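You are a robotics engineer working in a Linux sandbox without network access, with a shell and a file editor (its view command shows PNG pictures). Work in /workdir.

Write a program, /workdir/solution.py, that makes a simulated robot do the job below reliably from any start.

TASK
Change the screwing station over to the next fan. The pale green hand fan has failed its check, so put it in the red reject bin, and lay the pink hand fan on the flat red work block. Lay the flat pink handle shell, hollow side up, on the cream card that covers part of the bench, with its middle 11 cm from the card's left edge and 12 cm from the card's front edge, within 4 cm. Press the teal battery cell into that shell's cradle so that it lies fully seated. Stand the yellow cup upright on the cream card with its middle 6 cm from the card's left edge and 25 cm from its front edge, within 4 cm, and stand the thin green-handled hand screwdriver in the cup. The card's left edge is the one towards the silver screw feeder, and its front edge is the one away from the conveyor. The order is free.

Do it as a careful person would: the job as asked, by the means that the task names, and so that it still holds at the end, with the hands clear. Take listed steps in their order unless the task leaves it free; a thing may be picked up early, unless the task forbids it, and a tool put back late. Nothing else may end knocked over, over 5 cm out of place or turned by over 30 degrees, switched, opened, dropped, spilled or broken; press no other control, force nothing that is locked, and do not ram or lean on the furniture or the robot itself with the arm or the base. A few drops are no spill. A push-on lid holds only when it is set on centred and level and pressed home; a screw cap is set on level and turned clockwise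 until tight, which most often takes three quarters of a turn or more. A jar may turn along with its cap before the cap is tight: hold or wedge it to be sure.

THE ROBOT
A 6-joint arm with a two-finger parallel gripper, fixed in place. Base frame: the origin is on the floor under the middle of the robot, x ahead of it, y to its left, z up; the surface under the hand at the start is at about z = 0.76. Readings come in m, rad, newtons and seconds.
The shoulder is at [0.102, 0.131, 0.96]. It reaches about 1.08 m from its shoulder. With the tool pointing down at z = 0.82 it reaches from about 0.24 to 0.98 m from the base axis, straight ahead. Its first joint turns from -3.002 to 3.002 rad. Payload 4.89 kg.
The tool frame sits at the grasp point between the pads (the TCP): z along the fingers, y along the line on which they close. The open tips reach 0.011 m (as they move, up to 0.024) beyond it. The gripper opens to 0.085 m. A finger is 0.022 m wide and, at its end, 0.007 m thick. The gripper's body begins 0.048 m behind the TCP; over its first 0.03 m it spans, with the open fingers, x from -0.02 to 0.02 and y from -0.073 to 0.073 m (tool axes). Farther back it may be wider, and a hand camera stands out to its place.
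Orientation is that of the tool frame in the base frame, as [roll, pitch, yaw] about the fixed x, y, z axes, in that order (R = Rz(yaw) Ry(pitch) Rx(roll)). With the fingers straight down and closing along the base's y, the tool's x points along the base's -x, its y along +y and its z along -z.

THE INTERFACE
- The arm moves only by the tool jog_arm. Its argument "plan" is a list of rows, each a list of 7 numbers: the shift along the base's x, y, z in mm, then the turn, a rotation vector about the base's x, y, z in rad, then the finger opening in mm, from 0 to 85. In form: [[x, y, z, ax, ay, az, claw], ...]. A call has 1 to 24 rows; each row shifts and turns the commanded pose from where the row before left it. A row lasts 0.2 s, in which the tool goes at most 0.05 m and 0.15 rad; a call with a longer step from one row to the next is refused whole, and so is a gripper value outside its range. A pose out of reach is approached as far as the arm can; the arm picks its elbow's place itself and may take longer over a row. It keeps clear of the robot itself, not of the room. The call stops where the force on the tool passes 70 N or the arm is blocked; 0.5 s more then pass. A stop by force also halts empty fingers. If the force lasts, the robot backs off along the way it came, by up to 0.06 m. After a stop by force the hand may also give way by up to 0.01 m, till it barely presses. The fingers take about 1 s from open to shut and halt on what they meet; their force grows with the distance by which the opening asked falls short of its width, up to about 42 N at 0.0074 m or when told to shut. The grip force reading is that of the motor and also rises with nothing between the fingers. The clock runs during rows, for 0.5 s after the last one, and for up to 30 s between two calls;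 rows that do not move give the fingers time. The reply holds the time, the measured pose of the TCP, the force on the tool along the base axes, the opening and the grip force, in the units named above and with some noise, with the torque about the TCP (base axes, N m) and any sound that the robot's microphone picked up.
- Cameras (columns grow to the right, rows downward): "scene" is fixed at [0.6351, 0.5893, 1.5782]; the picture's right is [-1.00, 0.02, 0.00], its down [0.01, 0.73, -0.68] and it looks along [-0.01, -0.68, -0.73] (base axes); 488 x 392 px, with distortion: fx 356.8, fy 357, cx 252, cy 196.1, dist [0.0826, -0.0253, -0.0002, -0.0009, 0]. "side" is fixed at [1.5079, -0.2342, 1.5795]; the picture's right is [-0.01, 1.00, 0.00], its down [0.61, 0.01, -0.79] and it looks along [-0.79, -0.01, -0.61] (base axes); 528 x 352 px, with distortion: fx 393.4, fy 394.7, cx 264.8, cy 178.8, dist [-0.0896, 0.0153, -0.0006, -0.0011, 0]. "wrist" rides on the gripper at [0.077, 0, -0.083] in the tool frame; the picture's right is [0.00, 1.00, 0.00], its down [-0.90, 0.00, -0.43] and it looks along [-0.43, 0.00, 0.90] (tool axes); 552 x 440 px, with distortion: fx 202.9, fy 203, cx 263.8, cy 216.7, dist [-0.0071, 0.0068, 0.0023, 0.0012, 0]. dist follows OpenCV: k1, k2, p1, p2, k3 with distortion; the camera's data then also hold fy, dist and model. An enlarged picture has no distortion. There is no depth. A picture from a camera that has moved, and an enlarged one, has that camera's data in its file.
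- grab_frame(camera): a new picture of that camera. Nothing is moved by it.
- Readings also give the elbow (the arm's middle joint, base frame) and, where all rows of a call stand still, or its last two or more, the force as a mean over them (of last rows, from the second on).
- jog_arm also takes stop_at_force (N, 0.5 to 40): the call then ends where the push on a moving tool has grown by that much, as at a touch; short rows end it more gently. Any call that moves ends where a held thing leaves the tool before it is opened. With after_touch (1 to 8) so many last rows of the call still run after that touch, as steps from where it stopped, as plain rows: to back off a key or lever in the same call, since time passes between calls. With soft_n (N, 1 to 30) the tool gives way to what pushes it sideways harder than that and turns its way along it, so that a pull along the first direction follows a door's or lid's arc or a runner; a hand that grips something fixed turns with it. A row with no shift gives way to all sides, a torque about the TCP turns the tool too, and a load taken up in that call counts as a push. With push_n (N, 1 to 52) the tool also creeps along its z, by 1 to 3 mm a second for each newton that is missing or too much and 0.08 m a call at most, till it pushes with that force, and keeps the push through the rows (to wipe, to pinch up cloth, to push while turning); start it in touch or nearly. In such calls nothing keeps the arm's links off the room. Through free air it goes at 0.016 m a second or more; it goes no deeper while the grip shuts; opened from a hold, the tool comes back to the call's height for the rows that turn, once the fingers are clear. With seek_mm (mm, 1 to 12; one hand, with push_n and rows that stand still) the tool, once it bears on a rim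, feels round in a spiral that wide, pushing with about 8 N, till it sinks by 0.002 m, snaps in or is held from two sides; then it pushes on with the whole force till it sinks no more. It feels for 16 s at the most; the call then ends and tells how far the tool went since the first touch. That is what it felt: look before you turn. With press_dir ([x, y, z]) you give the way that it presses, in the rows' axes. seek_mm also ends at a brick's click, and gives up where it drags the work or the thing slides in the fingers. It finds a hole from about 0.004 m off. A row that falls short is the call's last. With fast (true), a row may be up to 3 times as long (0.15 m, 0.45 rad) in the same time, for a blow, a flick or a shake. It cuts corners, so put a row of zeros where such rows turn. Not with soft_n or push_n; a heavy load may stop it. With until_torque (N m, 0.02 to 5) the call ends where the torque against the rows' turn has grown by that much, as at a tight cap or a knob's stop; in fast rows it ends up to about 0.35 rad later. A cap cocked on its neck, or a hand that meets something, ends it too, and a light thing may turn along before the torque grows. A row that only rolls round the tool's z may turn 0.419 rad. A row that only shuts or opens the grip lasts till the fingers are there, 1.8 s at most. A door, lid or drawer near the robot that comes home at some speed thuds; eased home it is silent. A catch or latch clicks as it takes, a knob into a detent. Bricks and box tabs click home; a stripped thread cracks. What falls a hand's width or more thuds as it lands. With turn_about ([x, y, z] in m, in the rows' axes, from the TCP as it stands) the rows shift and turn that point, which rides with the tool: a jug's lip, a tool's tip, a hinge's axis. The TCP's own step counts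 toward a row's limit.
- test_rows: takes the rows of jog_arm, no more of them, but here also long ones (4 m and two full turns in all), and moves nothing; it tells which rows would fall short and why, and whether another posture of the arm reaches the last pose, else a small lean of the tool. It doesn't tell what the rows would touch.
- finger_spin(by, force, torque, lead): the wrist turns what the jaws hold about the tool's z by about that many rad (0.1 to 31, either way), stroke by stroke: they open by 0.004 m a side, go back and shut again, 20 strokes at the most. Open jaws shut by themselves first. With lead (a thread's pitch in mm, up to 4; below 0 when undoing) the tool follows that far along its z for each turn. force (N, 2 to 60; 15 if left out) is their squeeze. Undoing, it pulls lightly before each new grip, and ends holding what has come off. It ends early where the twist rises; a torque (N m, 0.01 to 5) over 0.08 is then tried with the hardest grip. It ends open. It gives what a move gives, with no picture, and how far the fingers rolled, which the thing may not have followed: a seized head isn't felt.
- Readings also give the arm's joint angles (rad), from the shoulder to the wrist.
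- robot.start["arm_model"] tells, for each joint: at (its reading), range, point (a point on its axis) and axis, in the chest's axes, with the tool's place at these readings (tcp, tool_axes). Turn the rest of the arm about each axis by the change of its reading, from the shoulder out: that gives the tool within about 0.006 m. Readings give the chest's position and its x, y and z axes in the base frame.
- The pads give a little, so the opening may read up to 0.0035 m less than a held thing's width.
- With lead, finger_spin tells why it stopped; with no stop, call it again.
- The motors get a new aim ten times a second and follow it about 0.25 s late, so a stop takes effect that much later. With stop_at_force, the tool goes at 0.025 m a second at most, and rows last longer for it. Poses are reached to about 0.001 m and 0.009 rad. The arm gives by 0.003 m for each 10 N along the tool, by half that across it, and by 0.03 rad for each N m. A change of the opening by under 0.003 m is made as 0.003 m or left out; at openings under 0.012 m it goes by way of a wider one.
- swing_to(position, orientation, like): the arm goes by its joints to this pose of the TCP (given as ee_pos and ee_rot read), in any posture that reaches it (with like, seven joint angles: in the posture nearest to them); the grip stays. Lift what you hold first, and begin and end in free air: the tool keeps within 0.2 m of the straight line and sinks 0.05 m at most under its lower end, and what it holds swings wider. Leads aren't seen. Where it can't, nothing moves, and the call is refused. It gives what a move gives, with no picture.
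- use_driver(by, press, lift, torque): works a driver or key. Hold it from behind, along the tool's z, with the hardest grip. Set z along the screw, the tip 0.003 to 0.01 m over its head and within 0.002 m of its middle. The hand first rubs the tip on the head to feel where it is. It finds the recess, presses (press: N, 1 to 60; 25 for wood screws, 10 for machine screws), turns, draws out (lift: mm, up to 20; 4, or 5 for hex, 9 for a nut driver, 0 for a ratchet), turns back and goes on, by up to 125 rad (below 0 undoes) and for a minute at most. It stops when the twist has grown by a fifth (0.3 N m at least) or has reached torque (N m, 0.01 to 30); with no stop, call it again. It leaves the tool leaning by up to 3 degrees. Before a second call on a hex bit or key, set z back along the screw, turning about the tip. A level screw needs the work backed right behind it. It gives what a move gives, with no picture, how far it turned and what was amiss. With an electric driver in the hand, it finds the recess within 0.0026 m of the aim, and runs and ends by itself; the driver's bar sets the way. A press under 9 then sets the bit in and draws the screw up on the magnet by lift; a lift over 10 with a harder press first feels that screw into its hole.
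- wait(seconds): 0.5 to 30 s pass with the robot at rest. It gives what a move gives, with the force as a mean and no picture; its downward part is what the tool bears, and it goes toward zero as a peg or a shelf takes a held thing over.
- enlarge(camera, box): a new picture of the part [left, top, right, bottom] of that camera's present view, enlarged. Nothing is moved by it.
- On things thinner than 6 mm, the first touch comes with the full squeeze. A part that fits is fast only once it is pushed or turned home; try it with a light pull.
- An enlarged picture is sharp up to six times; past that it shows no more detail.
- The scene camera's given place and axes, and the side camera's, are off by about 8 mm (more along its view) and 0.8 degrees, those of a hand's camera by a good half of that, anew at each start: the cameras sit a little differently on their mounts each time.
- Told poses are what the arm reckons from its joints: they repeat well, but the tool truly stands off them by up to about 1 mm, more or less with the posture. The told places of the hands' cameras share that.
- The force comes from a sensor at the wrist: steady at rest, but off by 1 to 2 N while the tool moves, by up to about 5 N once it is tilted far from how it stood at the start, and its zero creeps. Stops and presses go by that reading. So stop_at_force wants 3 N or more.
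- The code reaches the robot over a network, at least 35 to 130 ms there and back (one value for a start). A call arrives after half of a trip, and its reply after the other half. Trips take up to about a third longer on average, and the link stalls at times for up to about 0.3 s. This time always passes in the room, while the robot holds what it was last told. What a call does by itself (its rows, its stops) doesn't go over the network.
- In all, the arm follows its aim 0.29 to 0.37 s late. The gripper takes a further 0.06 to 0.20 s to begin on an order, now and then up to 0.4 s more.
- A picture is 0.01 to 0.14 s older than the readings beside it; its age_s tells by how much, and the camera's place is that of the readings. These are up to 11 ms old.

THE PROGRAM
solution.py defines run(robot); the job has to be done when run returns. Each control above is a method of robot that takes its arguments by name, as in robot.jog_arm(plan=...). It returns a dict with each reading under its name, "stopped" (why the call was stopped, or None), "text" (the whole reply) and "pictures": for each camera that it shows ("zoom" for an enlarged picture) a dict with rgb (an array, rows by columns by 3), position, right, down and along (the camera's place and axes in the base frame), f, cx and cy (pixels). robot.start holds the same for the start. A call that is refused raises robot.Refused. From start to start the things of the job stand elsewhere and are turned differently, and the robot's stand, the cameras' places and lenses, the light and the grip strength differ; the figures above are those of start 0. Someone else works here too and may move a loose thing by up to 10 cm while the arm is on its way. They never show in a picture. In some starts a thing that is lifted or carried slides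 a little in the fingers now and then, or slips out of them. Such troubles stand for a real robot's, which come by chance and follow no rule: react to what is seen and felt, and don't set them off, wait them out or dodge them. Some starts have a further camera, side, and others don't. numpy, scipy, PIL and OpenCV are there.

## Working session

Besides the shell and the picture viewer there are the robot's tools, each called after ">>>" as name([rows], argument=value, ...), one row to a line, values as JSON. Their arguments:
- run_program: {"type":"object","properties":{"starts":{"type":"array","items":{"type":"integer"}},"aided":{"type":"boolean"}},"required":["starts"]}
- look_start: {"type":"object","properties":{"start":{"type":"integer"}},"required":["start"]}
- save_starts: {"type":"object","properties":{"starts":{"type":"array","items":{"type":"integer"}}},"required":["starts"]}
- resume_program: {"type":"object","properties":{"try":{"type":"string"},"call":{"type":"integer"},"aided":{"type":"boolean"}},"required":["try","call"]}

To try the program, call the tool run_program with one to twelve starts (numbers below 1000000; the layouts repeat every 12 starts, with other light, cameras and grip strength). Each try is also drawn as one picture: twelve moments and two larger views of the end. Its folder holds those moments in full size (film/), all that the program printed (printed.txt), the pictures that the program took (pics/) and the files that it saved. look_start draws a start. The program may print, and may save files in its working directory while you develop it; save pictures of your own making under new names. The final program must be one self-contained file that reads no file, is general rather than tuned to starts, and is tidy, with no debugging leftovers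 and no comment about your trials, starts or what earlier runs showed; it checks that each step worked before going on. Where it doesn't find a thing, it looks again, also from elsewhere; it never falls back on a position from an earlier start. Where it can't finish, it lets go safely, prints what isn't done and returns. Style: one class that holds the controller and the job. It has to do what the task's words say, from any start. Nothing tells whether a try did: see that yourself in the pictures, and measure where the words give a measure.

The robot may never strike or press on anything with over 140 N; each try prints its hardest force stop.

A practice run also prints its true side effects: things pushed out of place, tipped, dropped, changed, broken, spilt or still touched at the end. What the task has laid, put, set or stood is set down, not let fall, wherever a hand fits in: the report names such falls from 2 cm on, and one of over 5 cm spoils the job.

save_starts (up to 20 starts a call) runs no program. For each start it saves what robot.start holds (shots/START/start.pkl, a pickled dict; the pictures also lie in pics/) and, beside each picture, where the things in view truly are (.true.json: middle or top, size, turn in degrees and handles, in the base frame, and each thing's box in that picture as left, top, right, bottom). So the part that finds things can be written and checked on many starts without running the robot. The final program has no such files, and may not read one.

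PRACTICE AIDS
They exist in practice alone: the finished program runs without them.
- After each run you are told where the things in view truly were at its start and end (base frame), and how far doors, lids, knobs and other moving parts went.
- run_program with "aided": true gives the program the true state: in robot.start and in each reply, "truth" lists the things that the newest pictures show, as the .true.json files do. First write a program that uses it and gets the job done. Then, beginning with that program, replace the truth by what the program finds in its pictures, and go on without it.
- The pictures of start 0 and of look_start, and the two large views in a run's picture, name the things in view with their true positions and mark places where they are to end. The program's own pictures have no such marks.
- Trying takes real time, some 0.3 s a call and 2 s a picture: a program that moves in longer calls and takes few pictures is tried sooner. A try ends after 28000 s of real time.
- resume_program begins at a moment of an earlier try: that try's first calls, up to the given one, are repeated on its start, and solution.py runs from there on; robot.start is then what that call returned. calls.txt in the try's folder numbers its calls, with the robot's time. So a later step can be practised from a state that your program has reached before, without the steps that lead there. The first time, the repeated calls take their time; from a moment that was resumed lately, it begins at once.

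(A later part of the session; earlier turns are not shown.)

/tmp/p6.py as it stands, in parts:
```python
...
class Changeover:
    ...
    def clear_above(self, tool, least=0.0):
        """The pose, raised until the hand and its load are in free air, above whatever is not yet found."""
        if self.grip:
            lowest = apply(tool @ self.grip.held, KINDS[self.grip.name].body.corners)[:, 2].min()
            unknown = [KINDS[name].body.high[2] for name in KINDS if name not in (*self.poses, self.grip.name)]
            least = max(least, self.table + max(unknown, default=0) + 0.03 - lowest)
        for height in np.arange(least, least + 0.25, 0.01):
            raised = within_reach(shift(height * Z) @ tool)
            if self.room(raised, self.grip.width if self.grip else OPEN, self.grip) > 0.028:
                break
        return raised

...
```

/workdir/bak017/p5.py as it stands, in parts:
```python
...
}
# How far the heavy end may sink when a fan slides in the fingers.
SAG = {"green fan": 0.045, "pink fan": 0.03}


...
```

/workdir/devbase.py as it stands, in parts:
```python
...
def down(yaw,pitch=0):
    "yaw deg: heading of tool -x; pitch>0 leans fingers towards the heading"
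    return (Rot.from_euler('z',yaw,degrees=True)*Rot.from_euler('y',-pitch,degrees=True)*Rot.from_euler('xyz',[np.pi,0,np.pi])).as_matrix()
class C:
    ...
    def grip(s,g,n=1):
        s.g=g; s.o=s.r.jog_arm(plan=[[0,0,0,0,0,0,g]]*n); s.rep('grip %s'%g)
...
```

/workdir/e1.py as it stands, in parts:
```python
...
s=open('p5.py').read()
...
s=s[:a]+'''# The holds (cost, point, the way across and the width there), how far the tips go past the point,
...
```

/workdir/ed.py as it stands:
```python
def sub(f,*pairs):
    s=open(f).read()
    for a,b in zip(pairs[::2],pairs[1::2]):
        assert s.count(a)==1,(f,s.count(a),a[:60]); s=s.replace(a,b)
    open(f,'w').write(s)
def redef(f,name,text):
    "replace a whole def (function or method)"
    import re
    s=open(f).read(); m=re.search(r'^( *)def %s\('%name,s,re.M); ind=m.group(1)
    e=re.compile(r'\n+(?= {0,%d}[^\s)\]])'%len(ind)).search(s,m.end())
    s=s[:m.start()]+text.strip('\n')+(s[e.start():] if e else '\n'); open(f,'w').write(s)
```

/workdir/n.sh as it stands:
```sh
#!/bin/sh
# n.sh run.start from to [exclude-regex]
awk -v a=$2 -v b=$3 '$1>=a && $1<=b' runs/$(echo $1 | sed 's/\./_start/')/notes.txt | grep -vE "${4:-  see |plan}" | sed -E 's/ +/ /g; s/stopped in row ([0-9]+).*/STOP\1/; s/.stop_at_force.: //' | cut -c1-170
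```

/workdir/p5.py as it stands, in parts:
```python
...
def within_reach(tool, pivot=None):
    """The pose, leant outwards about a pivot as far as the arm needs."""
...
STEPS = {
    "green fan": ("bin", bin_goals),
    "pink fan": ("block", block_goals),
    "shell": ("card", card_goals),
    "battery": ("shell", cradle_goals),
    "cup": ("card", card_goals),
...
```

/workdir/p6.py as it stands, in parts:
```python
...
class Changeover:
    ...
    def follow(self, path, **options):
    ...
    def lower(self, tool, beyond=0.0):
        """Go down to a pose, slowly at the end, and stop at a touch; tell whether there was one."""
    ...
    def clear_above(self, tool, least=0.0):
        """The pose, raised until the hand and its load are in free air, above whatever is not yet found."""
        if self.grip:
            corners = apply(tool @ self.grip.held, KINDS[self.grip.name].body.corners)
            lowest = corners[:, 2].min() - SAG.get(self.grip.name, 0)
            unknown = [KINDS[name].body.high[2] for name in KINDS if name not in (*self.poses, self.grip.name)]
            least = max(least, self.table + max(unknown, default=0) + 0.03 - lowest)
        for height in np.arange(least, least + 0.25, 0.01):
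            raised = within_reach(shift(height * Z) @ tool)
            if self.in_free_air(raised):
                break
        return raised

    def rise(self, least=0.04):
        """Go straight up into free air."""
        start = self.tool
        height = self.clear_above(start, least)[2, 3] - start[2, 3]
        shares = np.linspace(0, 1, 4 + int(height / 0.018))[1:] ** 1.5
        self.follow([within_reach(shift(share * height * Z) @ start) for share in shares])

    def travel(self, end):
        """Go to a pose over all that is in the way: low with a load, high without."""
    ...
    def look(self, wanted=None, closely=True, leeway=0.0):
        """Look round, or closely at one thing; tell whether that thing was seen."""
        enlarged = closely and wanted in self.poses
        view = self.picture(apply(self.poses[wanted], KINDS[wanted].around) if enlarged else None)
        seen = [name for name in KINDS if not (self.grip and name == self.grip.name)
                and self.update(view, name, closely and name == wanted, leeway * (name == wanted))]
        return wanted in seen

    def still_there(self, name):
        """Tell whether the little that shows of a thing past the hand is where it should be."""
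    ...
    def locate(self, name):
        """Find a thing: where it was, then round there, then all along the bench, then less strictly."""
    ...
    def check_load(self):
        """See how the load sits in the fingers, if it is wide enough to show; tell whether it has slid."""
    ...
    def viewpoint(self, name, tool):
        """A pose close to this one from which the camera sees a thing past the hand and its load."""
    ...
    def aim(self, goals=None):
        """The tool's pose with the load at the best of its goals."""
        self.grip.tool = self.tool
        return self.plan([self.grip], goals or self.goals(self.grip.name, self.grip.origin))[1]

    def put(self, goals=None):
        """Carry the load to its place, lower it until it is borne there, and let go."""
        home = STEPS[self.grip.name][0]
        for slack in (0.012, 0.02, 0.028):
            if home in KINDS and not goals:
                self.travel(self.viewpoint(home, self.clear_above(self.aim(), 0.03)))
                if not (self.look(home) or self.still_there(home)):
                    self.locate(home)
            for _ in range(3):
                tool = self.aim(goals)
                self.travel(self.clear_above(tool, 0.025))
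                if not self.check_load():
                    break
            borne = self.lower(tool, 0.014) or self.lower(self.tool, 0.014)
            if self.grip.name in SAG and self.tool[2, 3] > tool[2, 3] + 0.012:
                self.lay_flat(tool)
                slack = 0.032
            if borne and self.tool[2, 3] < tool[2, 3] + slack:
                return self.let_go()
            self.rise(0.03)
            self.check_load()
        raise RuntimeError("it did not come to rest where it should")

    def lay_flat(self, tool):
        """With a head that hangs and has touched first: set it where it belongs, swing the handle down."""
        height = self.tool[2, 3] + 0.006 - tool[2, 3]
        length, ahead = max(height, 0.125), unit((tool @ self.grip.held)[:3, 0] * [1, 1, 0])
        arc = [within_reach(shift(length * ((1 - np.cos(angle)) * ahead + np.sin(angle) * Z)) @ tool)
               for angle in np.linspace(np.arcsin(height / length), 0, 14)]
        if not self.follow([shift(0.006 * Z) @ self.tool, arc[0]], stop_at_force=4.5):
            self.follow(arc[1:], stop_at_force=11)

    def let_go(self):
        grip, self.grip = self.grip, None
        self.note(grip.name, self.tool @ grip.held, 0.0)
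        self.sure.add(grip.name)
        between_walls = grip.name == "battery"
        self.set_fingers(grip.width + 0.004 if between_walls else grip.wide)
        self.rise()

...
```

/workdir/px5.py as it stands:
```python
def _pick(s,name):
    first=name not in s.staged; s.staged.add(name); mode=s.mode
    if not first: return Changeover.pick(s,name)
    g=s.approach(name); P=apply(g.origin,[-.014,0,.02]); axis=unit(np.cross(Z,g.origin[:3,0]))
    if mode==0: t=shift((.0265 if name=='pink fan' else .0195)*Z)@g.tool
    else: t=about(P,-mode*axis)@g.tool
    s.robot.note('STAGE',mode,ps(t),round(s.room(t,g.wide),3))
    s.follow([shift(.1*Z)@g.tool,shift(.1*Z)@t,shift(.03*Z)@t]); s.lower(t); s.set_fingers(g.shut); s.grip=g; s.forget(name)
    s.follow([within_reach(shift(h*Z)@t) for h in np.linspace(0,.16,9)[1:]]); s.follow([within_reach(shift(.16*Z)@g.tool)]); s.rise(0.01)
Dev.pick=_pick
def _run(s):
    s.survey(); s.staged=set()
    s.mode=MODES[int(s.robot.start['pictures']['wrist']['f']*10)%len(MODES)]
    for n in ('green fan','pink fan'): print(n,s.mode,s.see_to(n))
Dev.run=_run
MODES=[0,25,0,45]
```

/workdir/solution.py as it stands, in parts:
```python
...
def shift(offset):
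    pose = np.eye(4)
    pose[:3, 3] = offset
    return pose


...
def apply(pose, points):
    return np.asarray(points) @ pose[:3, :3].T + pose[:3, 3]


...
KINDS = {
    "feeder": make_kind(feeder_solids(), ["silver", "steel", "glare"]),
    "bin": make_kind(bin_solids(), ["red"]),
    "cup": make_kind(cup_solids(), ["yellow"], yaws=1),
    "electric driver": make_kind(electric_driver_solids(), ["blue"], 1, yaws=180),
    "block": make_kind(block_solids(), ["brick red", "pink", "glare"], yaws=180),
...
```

>>> run_program(starts=[72,73,74,75,77,79], aided=true)

```text
start 72: the program ran to its end; ended at 173 s after 80 calls; force stops 0; side effects: none; picture: runs/018_start72/film.png
truly, at the start (base frame, m): finished hand fan middle [0.847, -0.214, 0.81], turned -135.0 degrees; reject bin top [0.786, 0.142, 0.764], turned 58.0 degrees; screwless hand fan middle [0.685, -0.485, 0.784], turned -57.0 degrees; red work block top [0.848, -0.212, 0.79], turned -135.0 degrees; handle shell middle [0.528, -0.206, 0.766], turned -42.0 degrees; cream card cover top [0.615, -0.587, 0.76], turned -135.0 degrees; battery cell middle [0.601, -0.194, 0.769], turned 43.0 degrees; handle shell top [0.517, -0.196, 0.762], turned -42.0 degrees; screw cup middle [0.678, -0.032, 0.81], turned 28.0 degrees; small screwdriver middle [0.68, -0.242, 0.764], turned -136.0 degrees; screw cup top [0.678, -0.032, 0.764], turned 28.0 degrees; electric screwdriver middle [0.542, -0.397, 0.779], turned -130.0 degrees; driver bit middle [0.631, -0.292, 0.777], turned to -0.0 degrees (shut 0.0, open 360.0); start lever middle [0.563, -0.417, 0.779], turned to -0.0 degrees (shut 0.0, open 6.0)
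truly, at the end (base frame, m): finished hand fan middle [0.822, 0.121, 0.787], turned 149.0 degrees; screwless hand fan middle [0.84, -0.196, 0.813], turned -41.0 degrees; red work block top [0.849, -0.212, 0.79], turned -135.0 degrees; handle shell middle [0.528, -0.206, 0.766], turned -42.0 degrees; cream card cover top [0.615, -0.587, 0.76], turned -135.0 degrees; battery cell middle [0.601, -0.194, 0.769], turned 43.0 degrees; handle shell top [0.517, -0.196, 0.762], turned -42.0 degrees; screw cup middle [0.678, -0.032, 0.81], turned 28.0 degrees; small screwdriver middle [0.68, -0.242, 0.764], turned -136.0 degrees; screw cup top [0.678, -0.032, 0.764], turned 28.0 degrees; fan head middle [0.88, -0.267, 0.818], turned to 42.8 degrees (shut 0.0, open 80.0); red work block middle [0.849, -0.212, 0.775], turned -132.0 degrees; rail brush middle [0.98, -0.4, 0.884], turned to -0.0 degrees (shut -30.0, open 30.0); small screw middle [0.743, -0.187, 0.761], turned -15.0 degrees; screw feeder middle [0.965, -0.385, 0.836], turned -135.0 degrees; charging plug middle [0.982, -0.163, 0.765], turned -136.0 degrees
truly, parts that move: driver bit turns from 0 (shut) to 360 (open) degrees: -0 at the start, -0 to -0 on the way, -0 at the end; start lever turns from 0 (shut) to 6 (open) degrees: -0 at the start, -0 to -0 on the way, -0 at the end; fan head turns from 0 (shut) to 80 (open) degrees: 40 at the start, 0 to 42.9 on the way, 42.8 at the end; fan impeller turns from 0 (shut) to 360 (open) degrees: -0 at the start, -1.6 to -0 on the way, -1.6 at the end; feeder switch turns from -12 (shut) to 12 (open) degrees: 12 at the start, 12 to 12 on the way, 12 at the end; rail brush turns from -30 (shut) to 30 (open) degrees: -0 at the start, -0 to -0 on the way, -0 at the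 end; feeder drum turns from 0 (shut) to 360 (open) degrees: -0 at the start, -0 to -0 on the way, -0 at the end; fan button slides from 0 (shut) to 1 (open) mm: -0 at the start, -0 to -0 on the way, -0 at the end
green fan 25 (None, True)
 58  129.0 TROUBLE the pink fan slipped out of the fingers
pink fan 25 (None, True)

start 73: the program ran to its end; ended at 214 s after 101 calls; force stops 0; side effects: none; picture: runs/018_start73/film.png
truly, at the start (base frame, m): finished hand fan middle [0.847, -0.214, 0.81], turned -135.0 degrees; reject bin top [0.947, 0.106, 0.764], turned -26.0 degrees; screwless hand fan middle [0.685, -0.485, 0.784], turned -57.0 degrees; red work block top [0.848, -0.212, 0.79], turned -135.0 degrees; handle shell middle [0.451, -0.104, 0.766], turned 44.0 degrees; cream card cover top [0.615, -0.587, 0.76], turned -135.0 degrees; battery cell middle [0.601, -0.194, 0.769], turned 43.0 degrees; handle shell top [0.44, -0.114, 0.762], turned 44.0 degrees; screw cup middle [0.699, -0.043, 0.81], turned -68.0 degrees; small screwdriver middle [0.68, -0.242, 0.764], turned -136.0 degrees; screw cup top [0.699, -0.043, 0.764], turned -68.0 degrees
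truly, at the end (base frame, m): finished hand fan middle [0.933, 0.068, 0.787], turned 64.0 degrees; reject bin top [0.947, 0.106, 0.764], turned -26.0 degrees; screwless hand fan middle [0.841, -0.193, 0.813], turned -43.0 degrees; red work block top [0.849, -0.212, 0.79], turned -135.0 degrees; handle shell middle [0.451, -0.104, 0.766], turned 44.0 degrees; cream card cover top [0.615, -0.587, 0.76], turned -135.0 degrees; battery cell middle [0.601, -0.194, 0.769], turned 43.0 degrees; handle shell top [0.44, -0.114, 0.762], turned 44.0 degrees; screw cup middle [0.699, -0.043, 0.81], turned -68.0 degrees; small screwdriver middle [0.68, -0.242, 0.764], turned -136.0 degrees; screw cup top [0.699, -0.043, 0.764], turned -68.0 degrees; fan head middle [0.88, -0.265, 0.818], turned to 41.4 degrees (shut 0.0, open 80.0); red work block middle [0.849, -0.212, 0.775], turned -132.0 degrees; rail brush middle [0.98, -0.4, 0.884], turned to -0.0 degrees (shut -30.0, open 30.0); small screw middle [0.743, -0.187, 0.761], turned -15.0 degrees; screw feeder middle [0.965, -0.385, 0.836], turned -135.0 degrees
truly, parts that move: fan head turns from 0 (shut) to 80 (open) degrees: 40 at the start, 0 to 41.4 on the way, 41.4 at the end; start lever turns from 0 (shut) to 6 (open) degrees: -0 at the start, -0 to -0 on the way, -0 at the end; direction switch slides from 0 (shut) to 8 (open) mm: -0 at the start, -0 to -0 on the way, -0 at the end; power switch turns from -28 (shut) to 28 (open) degrees: 28 at the start, 28 to 28 on the way, 28 at the end; driver bit turns from 0 (shut) to 360 (open) degrees: -0 at the start, -0 to -0 on the way, -0 at the end; fan impeller turns from 0 (shut) to 360 (open) degrees: -0 at the start, -1.9 to -0 on the way, -1.9 at the end; feeder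 switch turns from -12 (shut) to 12 (open) degrees: 12 at the start, 12 to 12 on the way, 12 at the end; rail brush turns from -30 (shut) to 30 (open) degrees: -0 at the start, -0 to -0 on the way, -0 at the end
green fan 25 (None, True)
 77  165.8 TROUBLE the pink fan slipped out of the fingers
pink fan 25 (None, True)

start 74: the program ran to its end; ended at 184 s after 80 calls; force stops 0; side effects: none; picture: runs/018_start74/film.png
truly, at the start (base frame, m): finished hand fan middle [0.882, -0.249, 0.81], turned -135.0 degrees; reject bin top [1.008, 0.243, 0.764], turned -127.0 degrees; screwless hand fan middle [0.721, -0.52, 0.784], turned -57.0 degrees; red work block top [0.884, -0.247, 0.79], turned -135.0 degrees; handle shell middle [0.452, -0.406, 0.766], turned 172.0 degrees; cream card cover top [0.651, -0.622, 0.76], turned -135.0 degrees; battery cell middle [0.636, -0.23, 0.769], turned 43.0 degrees; handle shell top [0.467, -0.409, 0.762], turned 172.0 degrees; screw cup middle [0.733, -0.12, 0.81], turned 70.0 degrees; small screwdriver middle [0.716, -0.278, 0.764], turned -136.0 degrees; screw cup top [0.733, -0.12, 0.764], turned 70.0 degrees; driver bit middle [0.666, -0.328, 0.777], turned to -0.0 degrees (shut 0.0, open 360.0)
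truly, at the end (base frame, m): finished hand fan middle [0.978, 0.269, 0.787], turned -37.0 degrees; reject bin top [1.008, 0.243, 0.764], turned -127.0 degrees; screwless hand fan middle [0.872, -0.236, 0.813], turned -12.0 degrees; red work block top [0.884, -0.247, 0.79], turned -135.0 degrees; handle shell middle [0.452, -0.406, 0.766], turned 172.0 degrees; cream card cover top [0.651, -0.622, 0.76], turned -135.0 degrees; battery cell middle [0.636, -0.23, 0.769], turned 43.0 degrees; handle shell top [0.467, -0.409, 0.762], turned 172.0 degrees; screw cup middle [0.733, -0.12, 0.81], turned 70.0 degrees; small screwdriver middle [0.716, -0.278, 0.764], turned -136.0 degrees; screw cup top [0.733, -0.12, 0.764], turned 70.0 degrees; fan head middle [0.943, -0.278, 0.818], turned to 40.1 degrees (shut 0.0, open 80.0); red work block middle [0.884, -0.247, 0.775], turned -132.0 degrees; small screw middle [0.944, -0.337, 0.761], turned 85.0 degrees; rail brush middle [1.015, -0.436, 0.884], turned to -0.0 degrees (shut -30.0, open 30.0); small screw middle [0.945, -0.348, 0.761], turned 65.0 degrees
truly, parts that move: driver bit turns from 0 (shut) to 360 (open) degrees: -0 at the start, -0 to -0 on the way, -0 at the end; fan head turns from 0 (shut) to 80 (open) degrees: 40 at the start, 0 to 40.1 on the way, 40.1 at the end; start lever turns from 0 (shut) to 6 (open) degrees: -0 at the start, -0 to -0 on the way, -0 at the end; fan impeller turns from 0 (shut) to 360 (open) degrees: -0 at the start, -1.6 to 0.1 on the way, -1.6 at the end; rail brush turns from -30 (shut) to 30 (open) degrees: -0 at the start, -0 to -0 on the way, -0 at the end; feeder switch turns from -12 (shut) to 12 (open) degrees: 12 at the start, 12 to 12 on the way, 12 at the end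; feeder drum turns from 0 (shut) to 360 (open) degrees: -0 at the start, -0 to -0 on the way, -0 at the end; fan button slides from 0 (shut) to 1 (open) mm: -0 at the start, -0 to -0 on the way, -0 at the end
green fan 25 (None, True)
pink fan 25 (None, True)

start 75: the program ran to its end; ended at 170 s after 74 calls; force stops 0; side effects: none; picture: runs/018_start75/film.png
truly, at the start (base frame, m): finished hand fan middle [0.812, -0.178, 0.81], turned -135.0 degrees; reject bin top [0.877, 0.218, 0.764], turned -164.0 degrees; screwless hand fan middle [0.65, -0.449, 0.784], turned -57.0 degrees; red work block top [0.813, -0.177, 0.79], turned -135.0 degrees; handle shell middle [0.473, -0.234, 0.766], turned -87.0 degrees; cream card cover top [0.58, -0.551, 0.76], turned -135.0 degrees; battery cell middle [0.565, -0.159, 0.769], turned 43.0 degrees; handle shell top [0.472, -0.219, 0.762], turned -87.0 degrees; screw cup middle [0.678, -0.06, 0.81], turned 114.0 degrees; small screwdriver middle [0.645, -0.207, 0.764], turned -136.0 degrees; screw cup top [0.678, -0.06, 0.764], turned 114.0 degrees; reject bin middle [0.877, 0.218, 0.822], turned -164.0 degrees; trim strip middle [0.819, -0.171, 0.829], turned -135.0 degrees; broken strip middle [0.864, 0.226, 0.765], turned -34.0 degrees
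truly, at the end (base frame, m): finished hand fan middle [0.864, 0.256, 0.787], turned -75.0 degrees; reject bin top [0.877, 0.218, 0.764], turned -164.0 degrees; screwless hand fan middle [0.801, -0.155, 0.813], turned -43.0 degrees; red work block top [0.813, -0.177, 0.79], turned -135.0 degrees; handle shell middle [0.473, -0.234, 0.766], turned -87.0 degrees; cream card cover top [0.58, -0.551, 0.76], turned -135.0 degrees; battery cell middle [0.565, -0.159, 0.769], turned 43.0 degrees; handle shell top [0.472, -0.219, 0.762], turned -87.0 degrees; screw cup middle [0.678, -0.06, 0.81], turned 114.0 degrees; small screwdriver middle [0.645, -0.207, 0.764], turned -136.0 degrees; screw cup top [0.678, -0.06, 0.764], turned 114.0 degrees; fan head middle [0.84, -0.228, 0.818], turned to 40.7 degrees (shut 0.0, open 80.0); red work block middle [0.813, -0.177, 0.775], turned -132.0 degrees; rail brush middle [0.945, -0.365, 0.884], turned to -0.0 degrees (shut -30.0, open 30.0); small screw middle [0.707, -0.152, 0.761], turned -15.0 degrees; screw feeder middle [0.93, -0.35, 0.836], turned -135.0 degrees
truly, parts that move: fan head turns from 0 (shut) to 80 (open) degrees: 40 at the start, 0 to 40.7 on the way, 40.7 at the end; start lever turns from 0 (shut) to 6 (open) degrees: -0 at the start, -0 to -0 on the way, -0 at the end; fan head turns from 0 (shut) to 80 (open) degrees: 40 at the start, 40 to 40 on the way, 40 at the end; fan head turns from 0 (shut) to 80 (open) degrees: 0 at the start, 0 to 0 on the way, 0 at the end; fan impeller turns from 0 (shut) to 360 (open) degrees: -0 at the start, -1.7 to -0 on the way, -1.7 at the end; feeder switch turns from -12 (shut) to 12 (open) degrees: 12 at the start, 12 to 12 on the way, 12 at the end; rail brush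 turns from -30 (shut) to 30 (open) degrees: -0 at the start, -0 to -0 on the way, -0 at the end; feeder drum turns from 0 (shut) to 360 (open) degrees: -0 at the start, -0 to -0 on the way, -0 at the end
green fan 25 (None, True)
pink fan 25 (None, True)

start 77: the program ran to its end; ended at 166 s after 77 calls; force stops 0; side effects: none; picture: runs/018_start77/film.png
truly, at the start (base frame, m): finished hand fan middle [0.847, -0.214, 0.81], turned -135.0 degrees; reject bin top [0.97, 0.249, 0.764], turned 59.0 degrees; screwless hand fan middle [0.685, -0.485, 0.784], turned -57.0 degrees; red work block top [0.848, -0.212, 0.79], turned -135.0 degrees; handle shell middle [0.357, -0.242, 0.766], turned 180.0 degrees; cream card cover top [0.615, -0.587, 0.76], turned -135.0 degrees; battery cell middle [0.601, -0.194, 0.769], turned 43.0 degrees; handle shell top [0.372, -0.242, 0.762], turned 180.0 degrees; screw cup middle [0.729, -0.088, 0.81], turned 82.0 degrees; small screwdriver middle [0.68, -0.243, 0.764], turned -137.0 degrees; screw cup top [0.729, -0.088, 0.764], turned 82.0 degrees; electric screwdriver middle [0.542, -0.398, 0.779], turned -130.0 degrees
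truly, at the end (base frame, m): finished hand fan middle [0.939, 0.268, 0.787], turned -32.0 degrees; reject bin top [0.97, 0.249, 0.764], turned 59.0 degrees; screwless hand fan middle [0.838, -0.191, 0.813], turned -43.0 degrees; red work block top [0.849, -0.212, 0.79], turned -135.0 degrees; handle shell middle [0.357, -0.242, 0.766], turned 180.0 degrees; cream card cover top [0.615, -0.587, 0.76], turned -135.0 degrees; battery cell middle [0.601, -0.194, 0.769], turned 43.0 degrees; handle shell top [0.372, -0.242, 0.762], turned 180.0 degrees; screw cup middle [0.729, -0.088, 0.81], turned 82.0 degrees; small screwdriver middle [0.68, -0.243, 0.764], turned -137.0 degrees; screw cup top [0.729, -0.088, 0.764], turned 82.0 degrees; fan head middle [0.877, -0.263, 0.818], turned to 40.9 degrees (shut 0.0, open 80.0); red work block middle [0.849, -0.212, 0.775], turned -133.0 degrees; rail brush middle [0.98, -0.401, 0.884], turned to -0.0 degrees (shut -30.0, open 30.0); small screw middle [0.743, -0.187, 0.761], turned -15.0 degrees; screw feeder middle [0.965, -0.386, 0.836], turned -135.0 degrees
truly, parts that move: fan impeller turns from 0 (shut) to 360 (open) degrees: -0 at the start, -2.4 to -0 on the way, -2.4 at the end; fan head turns from 0 (shut) to 80 (open) degrees: 40 at the start, 0 to 40.9 on the way, 40.9 at the end; start lever turns from 0 (shut) to 6 (open) degrees: -0 at the start, -0 to -0 on the way, -0 at the end; power switch turns from -28 (shut) to 28 (open) degrees: 28 at the start, 28 to 28 on the way, 28 at the end; fan head turns from 0 (shut) to 80 (open) degrees: 40 at the start, 40 to 40 on the way, 40 at the end; fan head turns from 0 (shut) to 80 (open) degrees: 0 at the start, 0 to 0 on the way, 0 at the end; rail brush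 turns from -30 (shut) to 30 (open) degrees: -0 at the start, -0 to -0 on the way, -0 at the end; feeder switch turns from -12 (shut) to 12 (open) degrees: 12 at the start, 12 to 12 on the way, 12 at the end
green fan 25 (None, True)
pink fan 25 (None, True)

start 79: the program ran to its end; ended at 195 s after 92 calls; force stops 0; side effects: none; picture: runs/018_start79/film.png
truly, at the start (base frame, m): finished hand fan middle [0.812, -0.178, 0.81], turned -135.0 degrees; reject bin top [0.922, 0.176, 0.764], turned 84.0 degrees; screwless hand fan middle [0.65, -0.449, 0.784], turned -57.0 degrees; red work block top [0.813, -0.177, 0.79], turned -135.0 degrees; handle shell middle [0.366, -0.383, 0.766], turned 36.0 degrees; cream card cover top [0.58, -0.551, 0.76], turned -135.0 degrees; battery cell middle [0.565, -0.159, 0.769], turned 43.0 degrees; handle shell top [0.354, -0.392, 0.762], turned 36.0 degrees; screw cup middle [0.636, -0.004, 0.81], turned -89.0 degrees; small screwdriver middle [0.645, -0.207, 0.764], turned -136.0 degrees; screw cup top [0.636, -0.004, 0.764], turned -89.0 degrees
truly, at the end (base frame, m): finished hand fan middle [0.883, 0.207, 0.787], turned -21.0 degrees; reject bin top [0.922, 0.176, 0.764], turned 84.0 degrees; screwless hand fan middle [0.805, -0.154, 0.813], turned -42.0 degrees; red work block top [0.813, -0.177, 0.79], turned -135.0 degrees; handle shell middle [0.366, -0.383, 0.766], turned 36.0 degrees; cream card cover top [0.58, -0.551, 0.76], turned -135.0 degrees; battery cell middle [0.565, -0.159, 0.769], turned 43.0 degrees; handle shell top [0.354, -0.392, 0.762], turned 36.0 degrees; screw cup middle [0.636, -0.004, 0.81], turned -89.0 degrees; small screwdriver middle [0.645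, -0.207, 0.764], turned -136.0 degrees; screw cup top [0.636, -0.004, 0.764], turned -89.0 degrees; fan head middle [0.845, -0.226, 0.818], turned to 41.3 degrees (shut 0.0, open 80.0); red work block middle [0.813, -0.177, 0.775], turned -132.0 degrees; rail brush middle [0.945, -0.365, 0.884], turned to -0.0 degrees (shut -30.0, open 30.0); small screw middle [0.707, -0.152, 0.761], turned -15.0 degrees; screw feeder middle [0.93, -0.35, 0.836], turned -135.0 degrees
truly, parts that move: fan head turns from 0 (shut) to 80 (open) degrees: 40 at the start, 0 to 41.3 on the way, 41.3 at the end; start lever turns from 0 (shut) to 6 (open) degrees: -0 at the start, -0 to -0 on the way, -0 at the end; direction switch slides from 0 (shut) to 8 (open) mm: -0 at the start, -0 to -0 on the way, -0 at the end; fan head turns from 0 (shut) to 80 (open) degrees: 40 at the start, 40 to 40 on the way, 40 at the end; fan head turns from 0 (shut) to 80 (open) degrees: 0 at the start, 0 to 0 on the way, 0 at the end; fan impeller turns from 0 (shut) to 360 (open) degrees: -0 at the start, -2.3 to -0 on the way, -2.3 at the end; feeder switch turns from -12 (shut) to 12 (open) degrees: 12 at the start, 12 to 12 on the way, 12 at the end; rail brush turns from -30 (shut) to 30 (open) degrees: -0 at the start, -0 to -0 on the way, -0 at the end
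green fan 25 (None, True)
pink fan 25 (None, True)
```

```bash
cd /workdir && ./n.sh 018.73 30 80 "  see |plan|truth|SEE|still" | cut -c1-120; ./n.sh 018.72 52 59 "  see |plan|truth|SEE|still" | cut -c1-120
```

```text
 30 58.3 jog 6 [0.7007, -0.0447, 1.0309] F [0.3, 0.0, -0.4] g 85.0 0.0847 0.0 
 31 58.3 locate shell
 32 60.4 jog 4 [0.7009, -0.0446, 1.0409] F [0.4, -0.1, -0.8] g 85.0 0.0847 0.1 
 34 64.3 jog 6 [0.7188, 0.0419, 1.0405] F [0.2, -0.3, -0.1] g 85.0 0.0847 0.1 
 36 68.6 jog 13 [0.5071, -0.1698, 1.0403] F [0.1, -0.2, -0.6] g 85.0 0.0847 0.2 
 38 72.5 jog 8 [0.4539, -0.1077, 0.9193] F [0.6, -0.2, -0.2] g 85.0 0.0847 0.1 
 39 72.5 table 0.7606 marks (0.6371 -0.4626 0.7606 y-45.0 p-0 t0) (0.7644 -0.5192 0.7606 y-45.0 p-0 t0) [0.44194174 0.59
 39 72.5 locate green fan
 40 77.0 jog 16 [0.8235, -0.2409, 0.9644] F [-0.2, -0.5, -0.2] g 85.0 0.0847 0.0 
 41 77.0 is_done green fan False
 42 83.9 jog 16 [0.8601, -0.2051, 0.9004] F [0.1, -0.4, -0.4] g 85.0 0.0847 0.0 
 44 89.1 jog 5 [0.8592, -0.2022, 0.8601] F [-0.1, -0.2, -0.3] g 38.0 0.0385 0.1 
 45 90.0 jog 1 [0.8591, -0.2022, 0.8598] F [0.1, -0.2, -0.3] g 38.0 0.0385 0.1 
 46 90.0 STAGE 25 (0.8650 -0.1962 0.8285 y-134.9 p-25 t155) 0.007
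 47 92.4 jog 7 [0.8645, -0.1963, 0.8595] F [0.5, -0.4, 0.5] g 38.0 0.0385 0.1 
 48 94.6 jog 7 {4.5} [0.865, -0.1961, 0.8274] F [0.2, -0.4, 0.1] g 38.0 0.0385 0.1 
 49 96.0 jog 1 [0.865, -0.196, 0.8275] F [0.2, 0.2, 1.2] g 12.0 0.0241 24.6 
 50 98.3 jog 8 [0.8658, -0.1964, 0.9887] F [0.1, -0.6, -1.7] g 12.0 0.0241 25.3 
 50 98.3 held green fan [0.85, -0.214, 0.97] -135.0 5 [14.8 0.2 26.3] 
 51 99.7 jog 3 [0.8588, -0.2026, 0.9909] F [0.2, 0.0, -1.8] g 12.0 0.0241 25.0 
 51 99.7 held green fan [0.848, -0.213, 0.965] -135.0 25 [14.9 0.3 26. ] 
 52 101.1 jog 3 [0.859, -0.2018, 1.0008] F [0.1, -0.2, -2.0] g 12.0 0.0241 24.7 
 52 101.1 held green fan [0.848, -0.213, 0.974] -135.0 25 [15.6 -0.1 26.9] 
 52 101.1 put
 53 106.4 jog 20 [0.9631, 0.1279, 1.0854] F [-0.2, -0.9, -2.2] g 12.0 0.0241 25.7 
 53 106.4 held green fan [0.965, 0.117, 1.057] -107.0 40 [15.2 -0.1 26.4] 
 55 108.6 jog 4 [0.964, 0.1284, 1.0858] F [0.1, -0.9, -1.7] g 12.0 0.0241 24.5 
 55 108.6 held green fan [0.966, 0.118, 1.057] -108.0 40 [14.8 0. 26.9] 
 56 108.6 load green fan True [12. 0. 2.5] -27.4 0.51 0.91
 57 115.0 jog 24 [0.9374, 0.0745, 1.1236] F [0.4, -0.8, -2.3] g 12.0 0.0241 25.0 
 57 115.0 held green fan [0.937, 0.094, 1.1] 109.0 26 [14.8 0.2 26.8] 
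 58 118.4 jog 13 [0.9267, 0.053, 1.0835] F [0.1, -0.6, -1.9] g 12.0 0.0241 24.8 
 58 118.4 held green fan [0.937, 0.073, 1.063] 63.0 7 [14.9 0.3 26.5] 
 59 118.4 load green fan False [-0. -0. 0.] -0.0 0.86 0.88
 60 131.9 jog 24 {4.5} [0.9251, 0.0521, 0.8223] F [0.3, -0.6, -1.8] g 12.0 0.0241 24.8 STOP23
 60 131.9 held green fan [0.935, 0.072, 0.802] 64.0 6 [14.5 0.1 26.4] 
 60 131.9 let_go
 61 133.3 jog 1 [0.9251, 0.0521, 0.8224] F [0.0, -0.5, -0.4] g 38.0 0.0385 0.0 
 62 135.9 jog 9 [0.9253, 0.0526, 0.9319] F [-0.1, -0.6, -0.7] g 38.0 0.0385 0.1 
 62 135.9 locate green fan
 63 142.1 jog 24 [0.9404, 0.0986, 0.9645] F [0.1, -0.7, 0.2] g 85.0 0.0851 0.1 
 64 143.1 jog 1 [0.9404, 0.0986, 0.9645] F [0.1, -0.6, 0.1] g 85.0 0.0851 0.0 
 65 143.1 is_done green fan True
 65 143.1 locate pink fan
 66 149.3 jog 24 [0.6813, -0.5319, 0.9643] F [0.0, -0.3, 0.1] g 85.0 0.0851 0.1 
 67 150.3 jog 1 [0.6812, -0.5319, 0.9645] F [0.2, -0.1, 0.0] g 85.0 0.0851 0.1 
 68 150.3 is_done pink fan False
 69 153.3 jog 7 [0.6792, -0.4751, 0.8657] F [0.4, -0.6, 0.2] g 85.0 0.0851 0.0 
 71 156.6 jog 5 [0.68, -0.4744, 0.8261] F [0.1, -0.7, 0.3] g 38.0 0.0374 0.1 
 72 157.6 jog 1 [0.68, -0.4744, 0.8261] F [0.1, -0.4, 0.6] g 38.0 0.0374 0.0 
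 73 157.6 STAGE 25 (0.6770 -0.4696 0.7946 y122.3 p25 t155) 0.007
 74 160.0 jog 7 [0.6767, -0.47, 0.8252] F [0.1, -0.8, -0.3] g 38.0 0.0374 0.1 
 75 162.2 jog 7 {4.5} [0.6774, -0.4692, 0.7944] F [-0.1, -0.9, -0.3] g 38.0 0.0374 0.0 
 76 163.6 jog 1 [0.6774, -0.4692, 0.7947] F [0.1, -1.1, 0.5] g 12.0 0.0241 24.5 
 77 165.8 jog 8 [0.6766, -0.4697, 0.9533] F [-0.1, -1.0, -0.9] g 12.0 0.0115 0.1 STOP8
 77 165.8 HEARD thud
 77 165.8 held pink fan [0.687, -0.479, 0.784] -60.0 4 [ 59.2 4.9 159.2] 
 77 165.8 TROUBLE the pink fan slipped out of the fingers
 78 167.6 jog 5 [0.6766, -0.4698, 0.9931] F [0.2, -1.1, -1.1] g 12.0 0.0115 0.0 
 78 167.6 locate pink fan
 79 170.4 jog 10 [0.6759, -0.4699, 1.0414] F [0.0, -0.5, 0.0] g 85.0 0.0851 0.1 
 52 119.9 jog 5 [0.677, -0.472, 0.8262] F [0.7, 0.4, 0.3] g 38.0 0.038 0.0 
 53 120.8 jog 1 [0.677, -0.472, 0.8263] F [0.6, 0.4, 0.7] g 38.0 0.038 0.0 
 54 120.8 STAGE 25 (0.6749 -0.4684 0.7949 y123.2 p25 t155) 0.007
 55 123.1 jog 7 [0.6753, -0.469, 0.8251] F [-0.5, -1.4, 1.3] g 38.0 0.038 0.1 
 56 125.3 jog 7 {4.5} [0.6748, -0.4679, 0.7947] F [-0.4, -0.8, 1.2] g 38.0 0.038 0.0 
 57 126.7 jog 1 [0.6748, -0.4678, 0.7948] F [-0.2, -1.0, 1.8] g 12.0 0.024 23.1 
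 58 129.0 jog 8 [0.6749, -0.4687, 0.954] F [-0.3, -1.2, 1.2] g 12.0 0.012 0.1 STOP8
 58 129.0 HEARD thud
 58 129.0 held pink fan [0.693, -0.48, 0.784] -57.0 4 [ 53.7 10. 162.4] 
 58 129.0 TROUBLE the pink fan slipped out of the fingers
 59 130.7 jog 5 [0.6749, -0.4687, 0.9942] F [-0.1, -0.7, 0.0] g 12.0 0.012 0.2 
 59 130.7 locate pink fan
```

```bash
cd /workdir && for d in runs/00[89]_* runs/010_* runs/014_* runs/017_*; do echo -n "$(basename $d) "; grep -A22 "pick pink" $d/notes.txt | grep "g 12.0" | head -1 | awk '{printf "%s ", $NF}'; grep -E "TROUBLE|HEARD" $d/notes.txt | sed -E 's/ *([0-9]+) +[0-9.]+ (TROUBLE|HEARD)/\1/; s/ out of the fingers//; s/the //' | cut -c1-28 | head -5 | tr '\n' '|'; echo " slid:$(grep -c SLID $d/notes.txt)"; done; ls runs/018_start73/film | head -20
```

```text
008_start36 38.7 96 there is no clear way to |99 there is no clear way to |102 there is no clear way to| slid:1
008_start37 36.5 88 it did not come to rest w|159 there is no clear way to| slid:0
008_start38 36.3  slid:0
008_start39 35.5 136 thud, thud, thud|136 screwdriver slipped|188 screwdriver is nowhere t|250 screwdriver is nowhere t| slid:1
008_start40 38.2  slid:0
008_start41 28.3 83 there is no clear way to |88 there is no clear way to |93 there is no clear way to | slid:0
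008_start42 24.4 84 fingers did not close on |161 thud|161 screwdriver slipped|213 screwdriver is nowhere t|275 screwdriver is nowhere t| slid:1
008_start43 32.2  slid:0
008_start44 122 bin is nowhere to be see|133 there is no clear way to|136 there is no clear way to|139 there is no clear way to|142 there is no clear way to| slid:4
008_start45 31.1 67 pink fan slipped|122 there is no clear way to|125 there is no clear way to|128 there is no clear way to| slid:2
008_start46 24.2  slid:2
008_start47 36.5 139 thud, thud|139 screwdriver slipped| slid:3
009_start48 38.9 72 shell slipped| slid:0
009_start49 34.7 42 green fan slipped|95 shell slipped|108 fingers did not close on|203 battery is nowhere to be|302 battery is nowhere to be| slid:2
009_start50 44.7  slid:0
009_start51 34.2  slid:0
009_start52 44.9  slid:0
009_start53 30.3  slid:0
009_start54 45.1  slid:1
009_start55 33.8 44 green fan slipped|78 pink fan slipped| slid:4
009_start56 38.7  slid:0
009_start57 41.0  slid:0
009_start58 40.0  slid:0
009_start59 40.0 181 it did not come to rest |186 thud|228 click|231 click|237 arm was stopped in row 2| slid:1
010_start60 35.9 55 it did not come to rest w| slid:0
010_start61 43.7  slid:1
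010_start62 32.6  slid:0
010_start63 57 it did not come to rest w|94 it did not come to rest w|134 it did not come to rest |174 it did not come to rest |185 there is no clear way to| slid:4
010_start64 40.1  slid:0
010_start65 36.6  slid:0
010_start66 32.1  slid:1
010_start67 37.4  slid:0
010_start68 34.0  slid:1
010_start69 42.8  slid:0
010_start70 42.2 81 shell slipped| slid:2
010_start71 24.5  slid:1
014_start72 23.0  slid:0
014_start73 24.6  slid:0
014_start74 40.8  slid:0
014_start75 25.0  slid:0
014_start76 24.2  slid:0
014_start77 34.1  slid:0
014_start78 29.8  slid:0
014_start79 34.7  slid:0
014_start80 40.0 87 shell slipped|118 battery slipped| slid:0
014_start81 35.9  slid:0
014_start82 25.2 83 it did not come to rest w| slid:0
014_start83 21.0 90 shell slipped|121 battery slipped| slid:0
017_start84 30.9 54 pink fan slipped|88 shell slipped|122 battery slipped|164 cup slipped|196 screwdriver slipped| slid:6
017_start85 25.4 73 pink fan slipped|116 shell slipped|150 battery slipped|228 cup slipped|260 screwdriver slipped| slid:7
017_start86 25.8 69 pink fan slipped|113 shell slipped|145 battery slipped|187 cup slipped|219 screwdriver slipped| slid:5
017_start87 21.9 56 pink fan slipped|92 it did not come to rest w|139 shell slipped|160 battery slipped|176 battery slipped| slid:9
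017_start88 23.4 55 pink fan slipped|98 shell slipped|130 battery slipped|141 fingers met something on|150 fingers met something on| slid:7
017_start89 35.1 60 pink fan slipped|94 shell slipped|111 battery slipped|126 battery slipped|168 cup slipped| slid:13
00_0s.png
01_13s.png
02_34s.png
03_48s.png
04_69s.png
05_84s.png
06_100s.png
07_115s.png
08_150s.png
09_170s.png
10_203s.png
11_214s.png
```

```bash
cd /workdir && export OMP_NUM_THREADS=1 && cp bak017/p5.py p5.py && python3 - <<'E'
from ed import *
sub('p6.py','''            corners = apply(tool @ self.grip.held, KINDS[self.grip.name].body.corners)
            lowest = corners[:, 2].min() - SAG.get(self.grip.name, 0)
''','''            lowest = apply(tool @ self.grip.held, KINDS[self.grip.name].body.corners)[:, 2].min()
''')
redef('p6.py','put','''
    def put(self, goals=None):
        """Carry the load to its place, lower it until it is borne there, and let go."""
        home, is_fan = STEPS[self.grip.name][0], self.grip.name in SAG
        hover = FAN_SWING if is_fan else 0.027
        for slack in (0.012, 0.02, 0.028):
            if home in KINDS and not goals:
                self.travel(self.viewpoint(home, self.clear_above(self.aim(), hover)))
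                if not (self.look(home) or self.still_there(home)):
                    self.locate(home)
            for _ in range(3):
                tool = self.aim(goals)
                self.travel(self.clear_above(tool, hover))
                if not self.check_load():
                    break
            borne = self.lower(tool, 0.014) or self.lower(self.tool, 0.014)
            if is_fan and self.tool[2, 3] > tool[2, 3] + 0.012:
                self.lay_flat(tool)
            if borne and self.tool[2, 3] < tool[2, 3] + slack + 0.02 * is_fan:
                return self.let_go()
            self.rise(0.03)
            self.check_load()
        raise RuntimeError("it did not come to rest where it should")
''')
sub('p6.py','max(height, 0.125)','max(height, FAN_SWING)')
sub('p5.py','''# How far the heavy end may sink when a fan slides in the fingers.
SAG = {"green fan": 0.045, "pink fan": 0.03}
''','''# How far the heavy end may sink when a fan slides a little in the fingers, and when it swings right down.
SAG = {"green fan": 0.045, "pink fan": 0.03}
FAN_SWING = 0.125
''')
sub('px5.py',"int(s.robot.start['pictures']['wrist']['f']*10)%len(MODES)","int(1000*s.poses['bin'][1,3]//20)%len(MODES)","MODES=[0,25,0,45]","MODES=[0,40]",
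 "s.follow([within_reach(shift(h*Z)@t) for h in np.linspace(0,.16,9)[1:]]); s.follow([within_reach(shift(.16*Z)@g.tool)]); s.rise(0.01)",
 "s.follow([within_reach(shift(h*Z)@t) for h in np.linspace(0,.16,6)[1:]]); s.follow([within_reach(shift(.16*Z)@g.tool)]); s.rise(0.01)")
E
for s in 74 75 77 79; do grep -E "load|STOP|let_go" runs/018_start$s/notes.txt | sed -E 's/ +/ /g' | cut -c1-110; echo; done; ./build.sh dev; cat px5.py >> solution.py
```

```text
 47 102.7 load green fan True [16.8 -0. 3. ] -22.9 0.55 0.97
 49 106.5 load green fan False [ 0. -0. 0.] -0.0 0.96 0.96
 50 119.9 let_go
 73 164.7 load pink fan True [-5.2 -0. 0.3] 27.0 0.80 0.92
 75 168.6 load pink fan False [-0. 0. 0.] 0.0 0.89 0.90
 76 178.3 let_go

 42 92.2 load green fan True [11.1 0. 1.6] -27.9 0.47 0.83
 44 95.3 load green fan False [ 0. -0. 0.] 0.0 0.83 0.82
 45 108.8 let_go
 67 151.0 load pink fan False [0. 0. 0.] 0.0 0.79 0.85
 70 163.6 let_go

 44 89.9 load green fan True [8.7 0. 2.3] -25.5 0.43 0.92
 46 92.2 load green fan False [0. 0. 0.] -0.0 0.93 0.93
 47 104.5 let_go
 70 147.8 load pink fan False [ 0. -0. 0.] 0.0 0.79 0.89
 73 160.2 let_go

 56 107.9 load green fan True [14. -0. 2.6] -28.5 0.48 0.93
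 59 116.4 load green fan False [ 0. 0. -0.] 0.0 0.90 0.90
 60 128.7 let_go
 85 176.0 load pink fan False [0. 0. 0.] 0.0 0.71 0.79
 88 188.6 let_go
```

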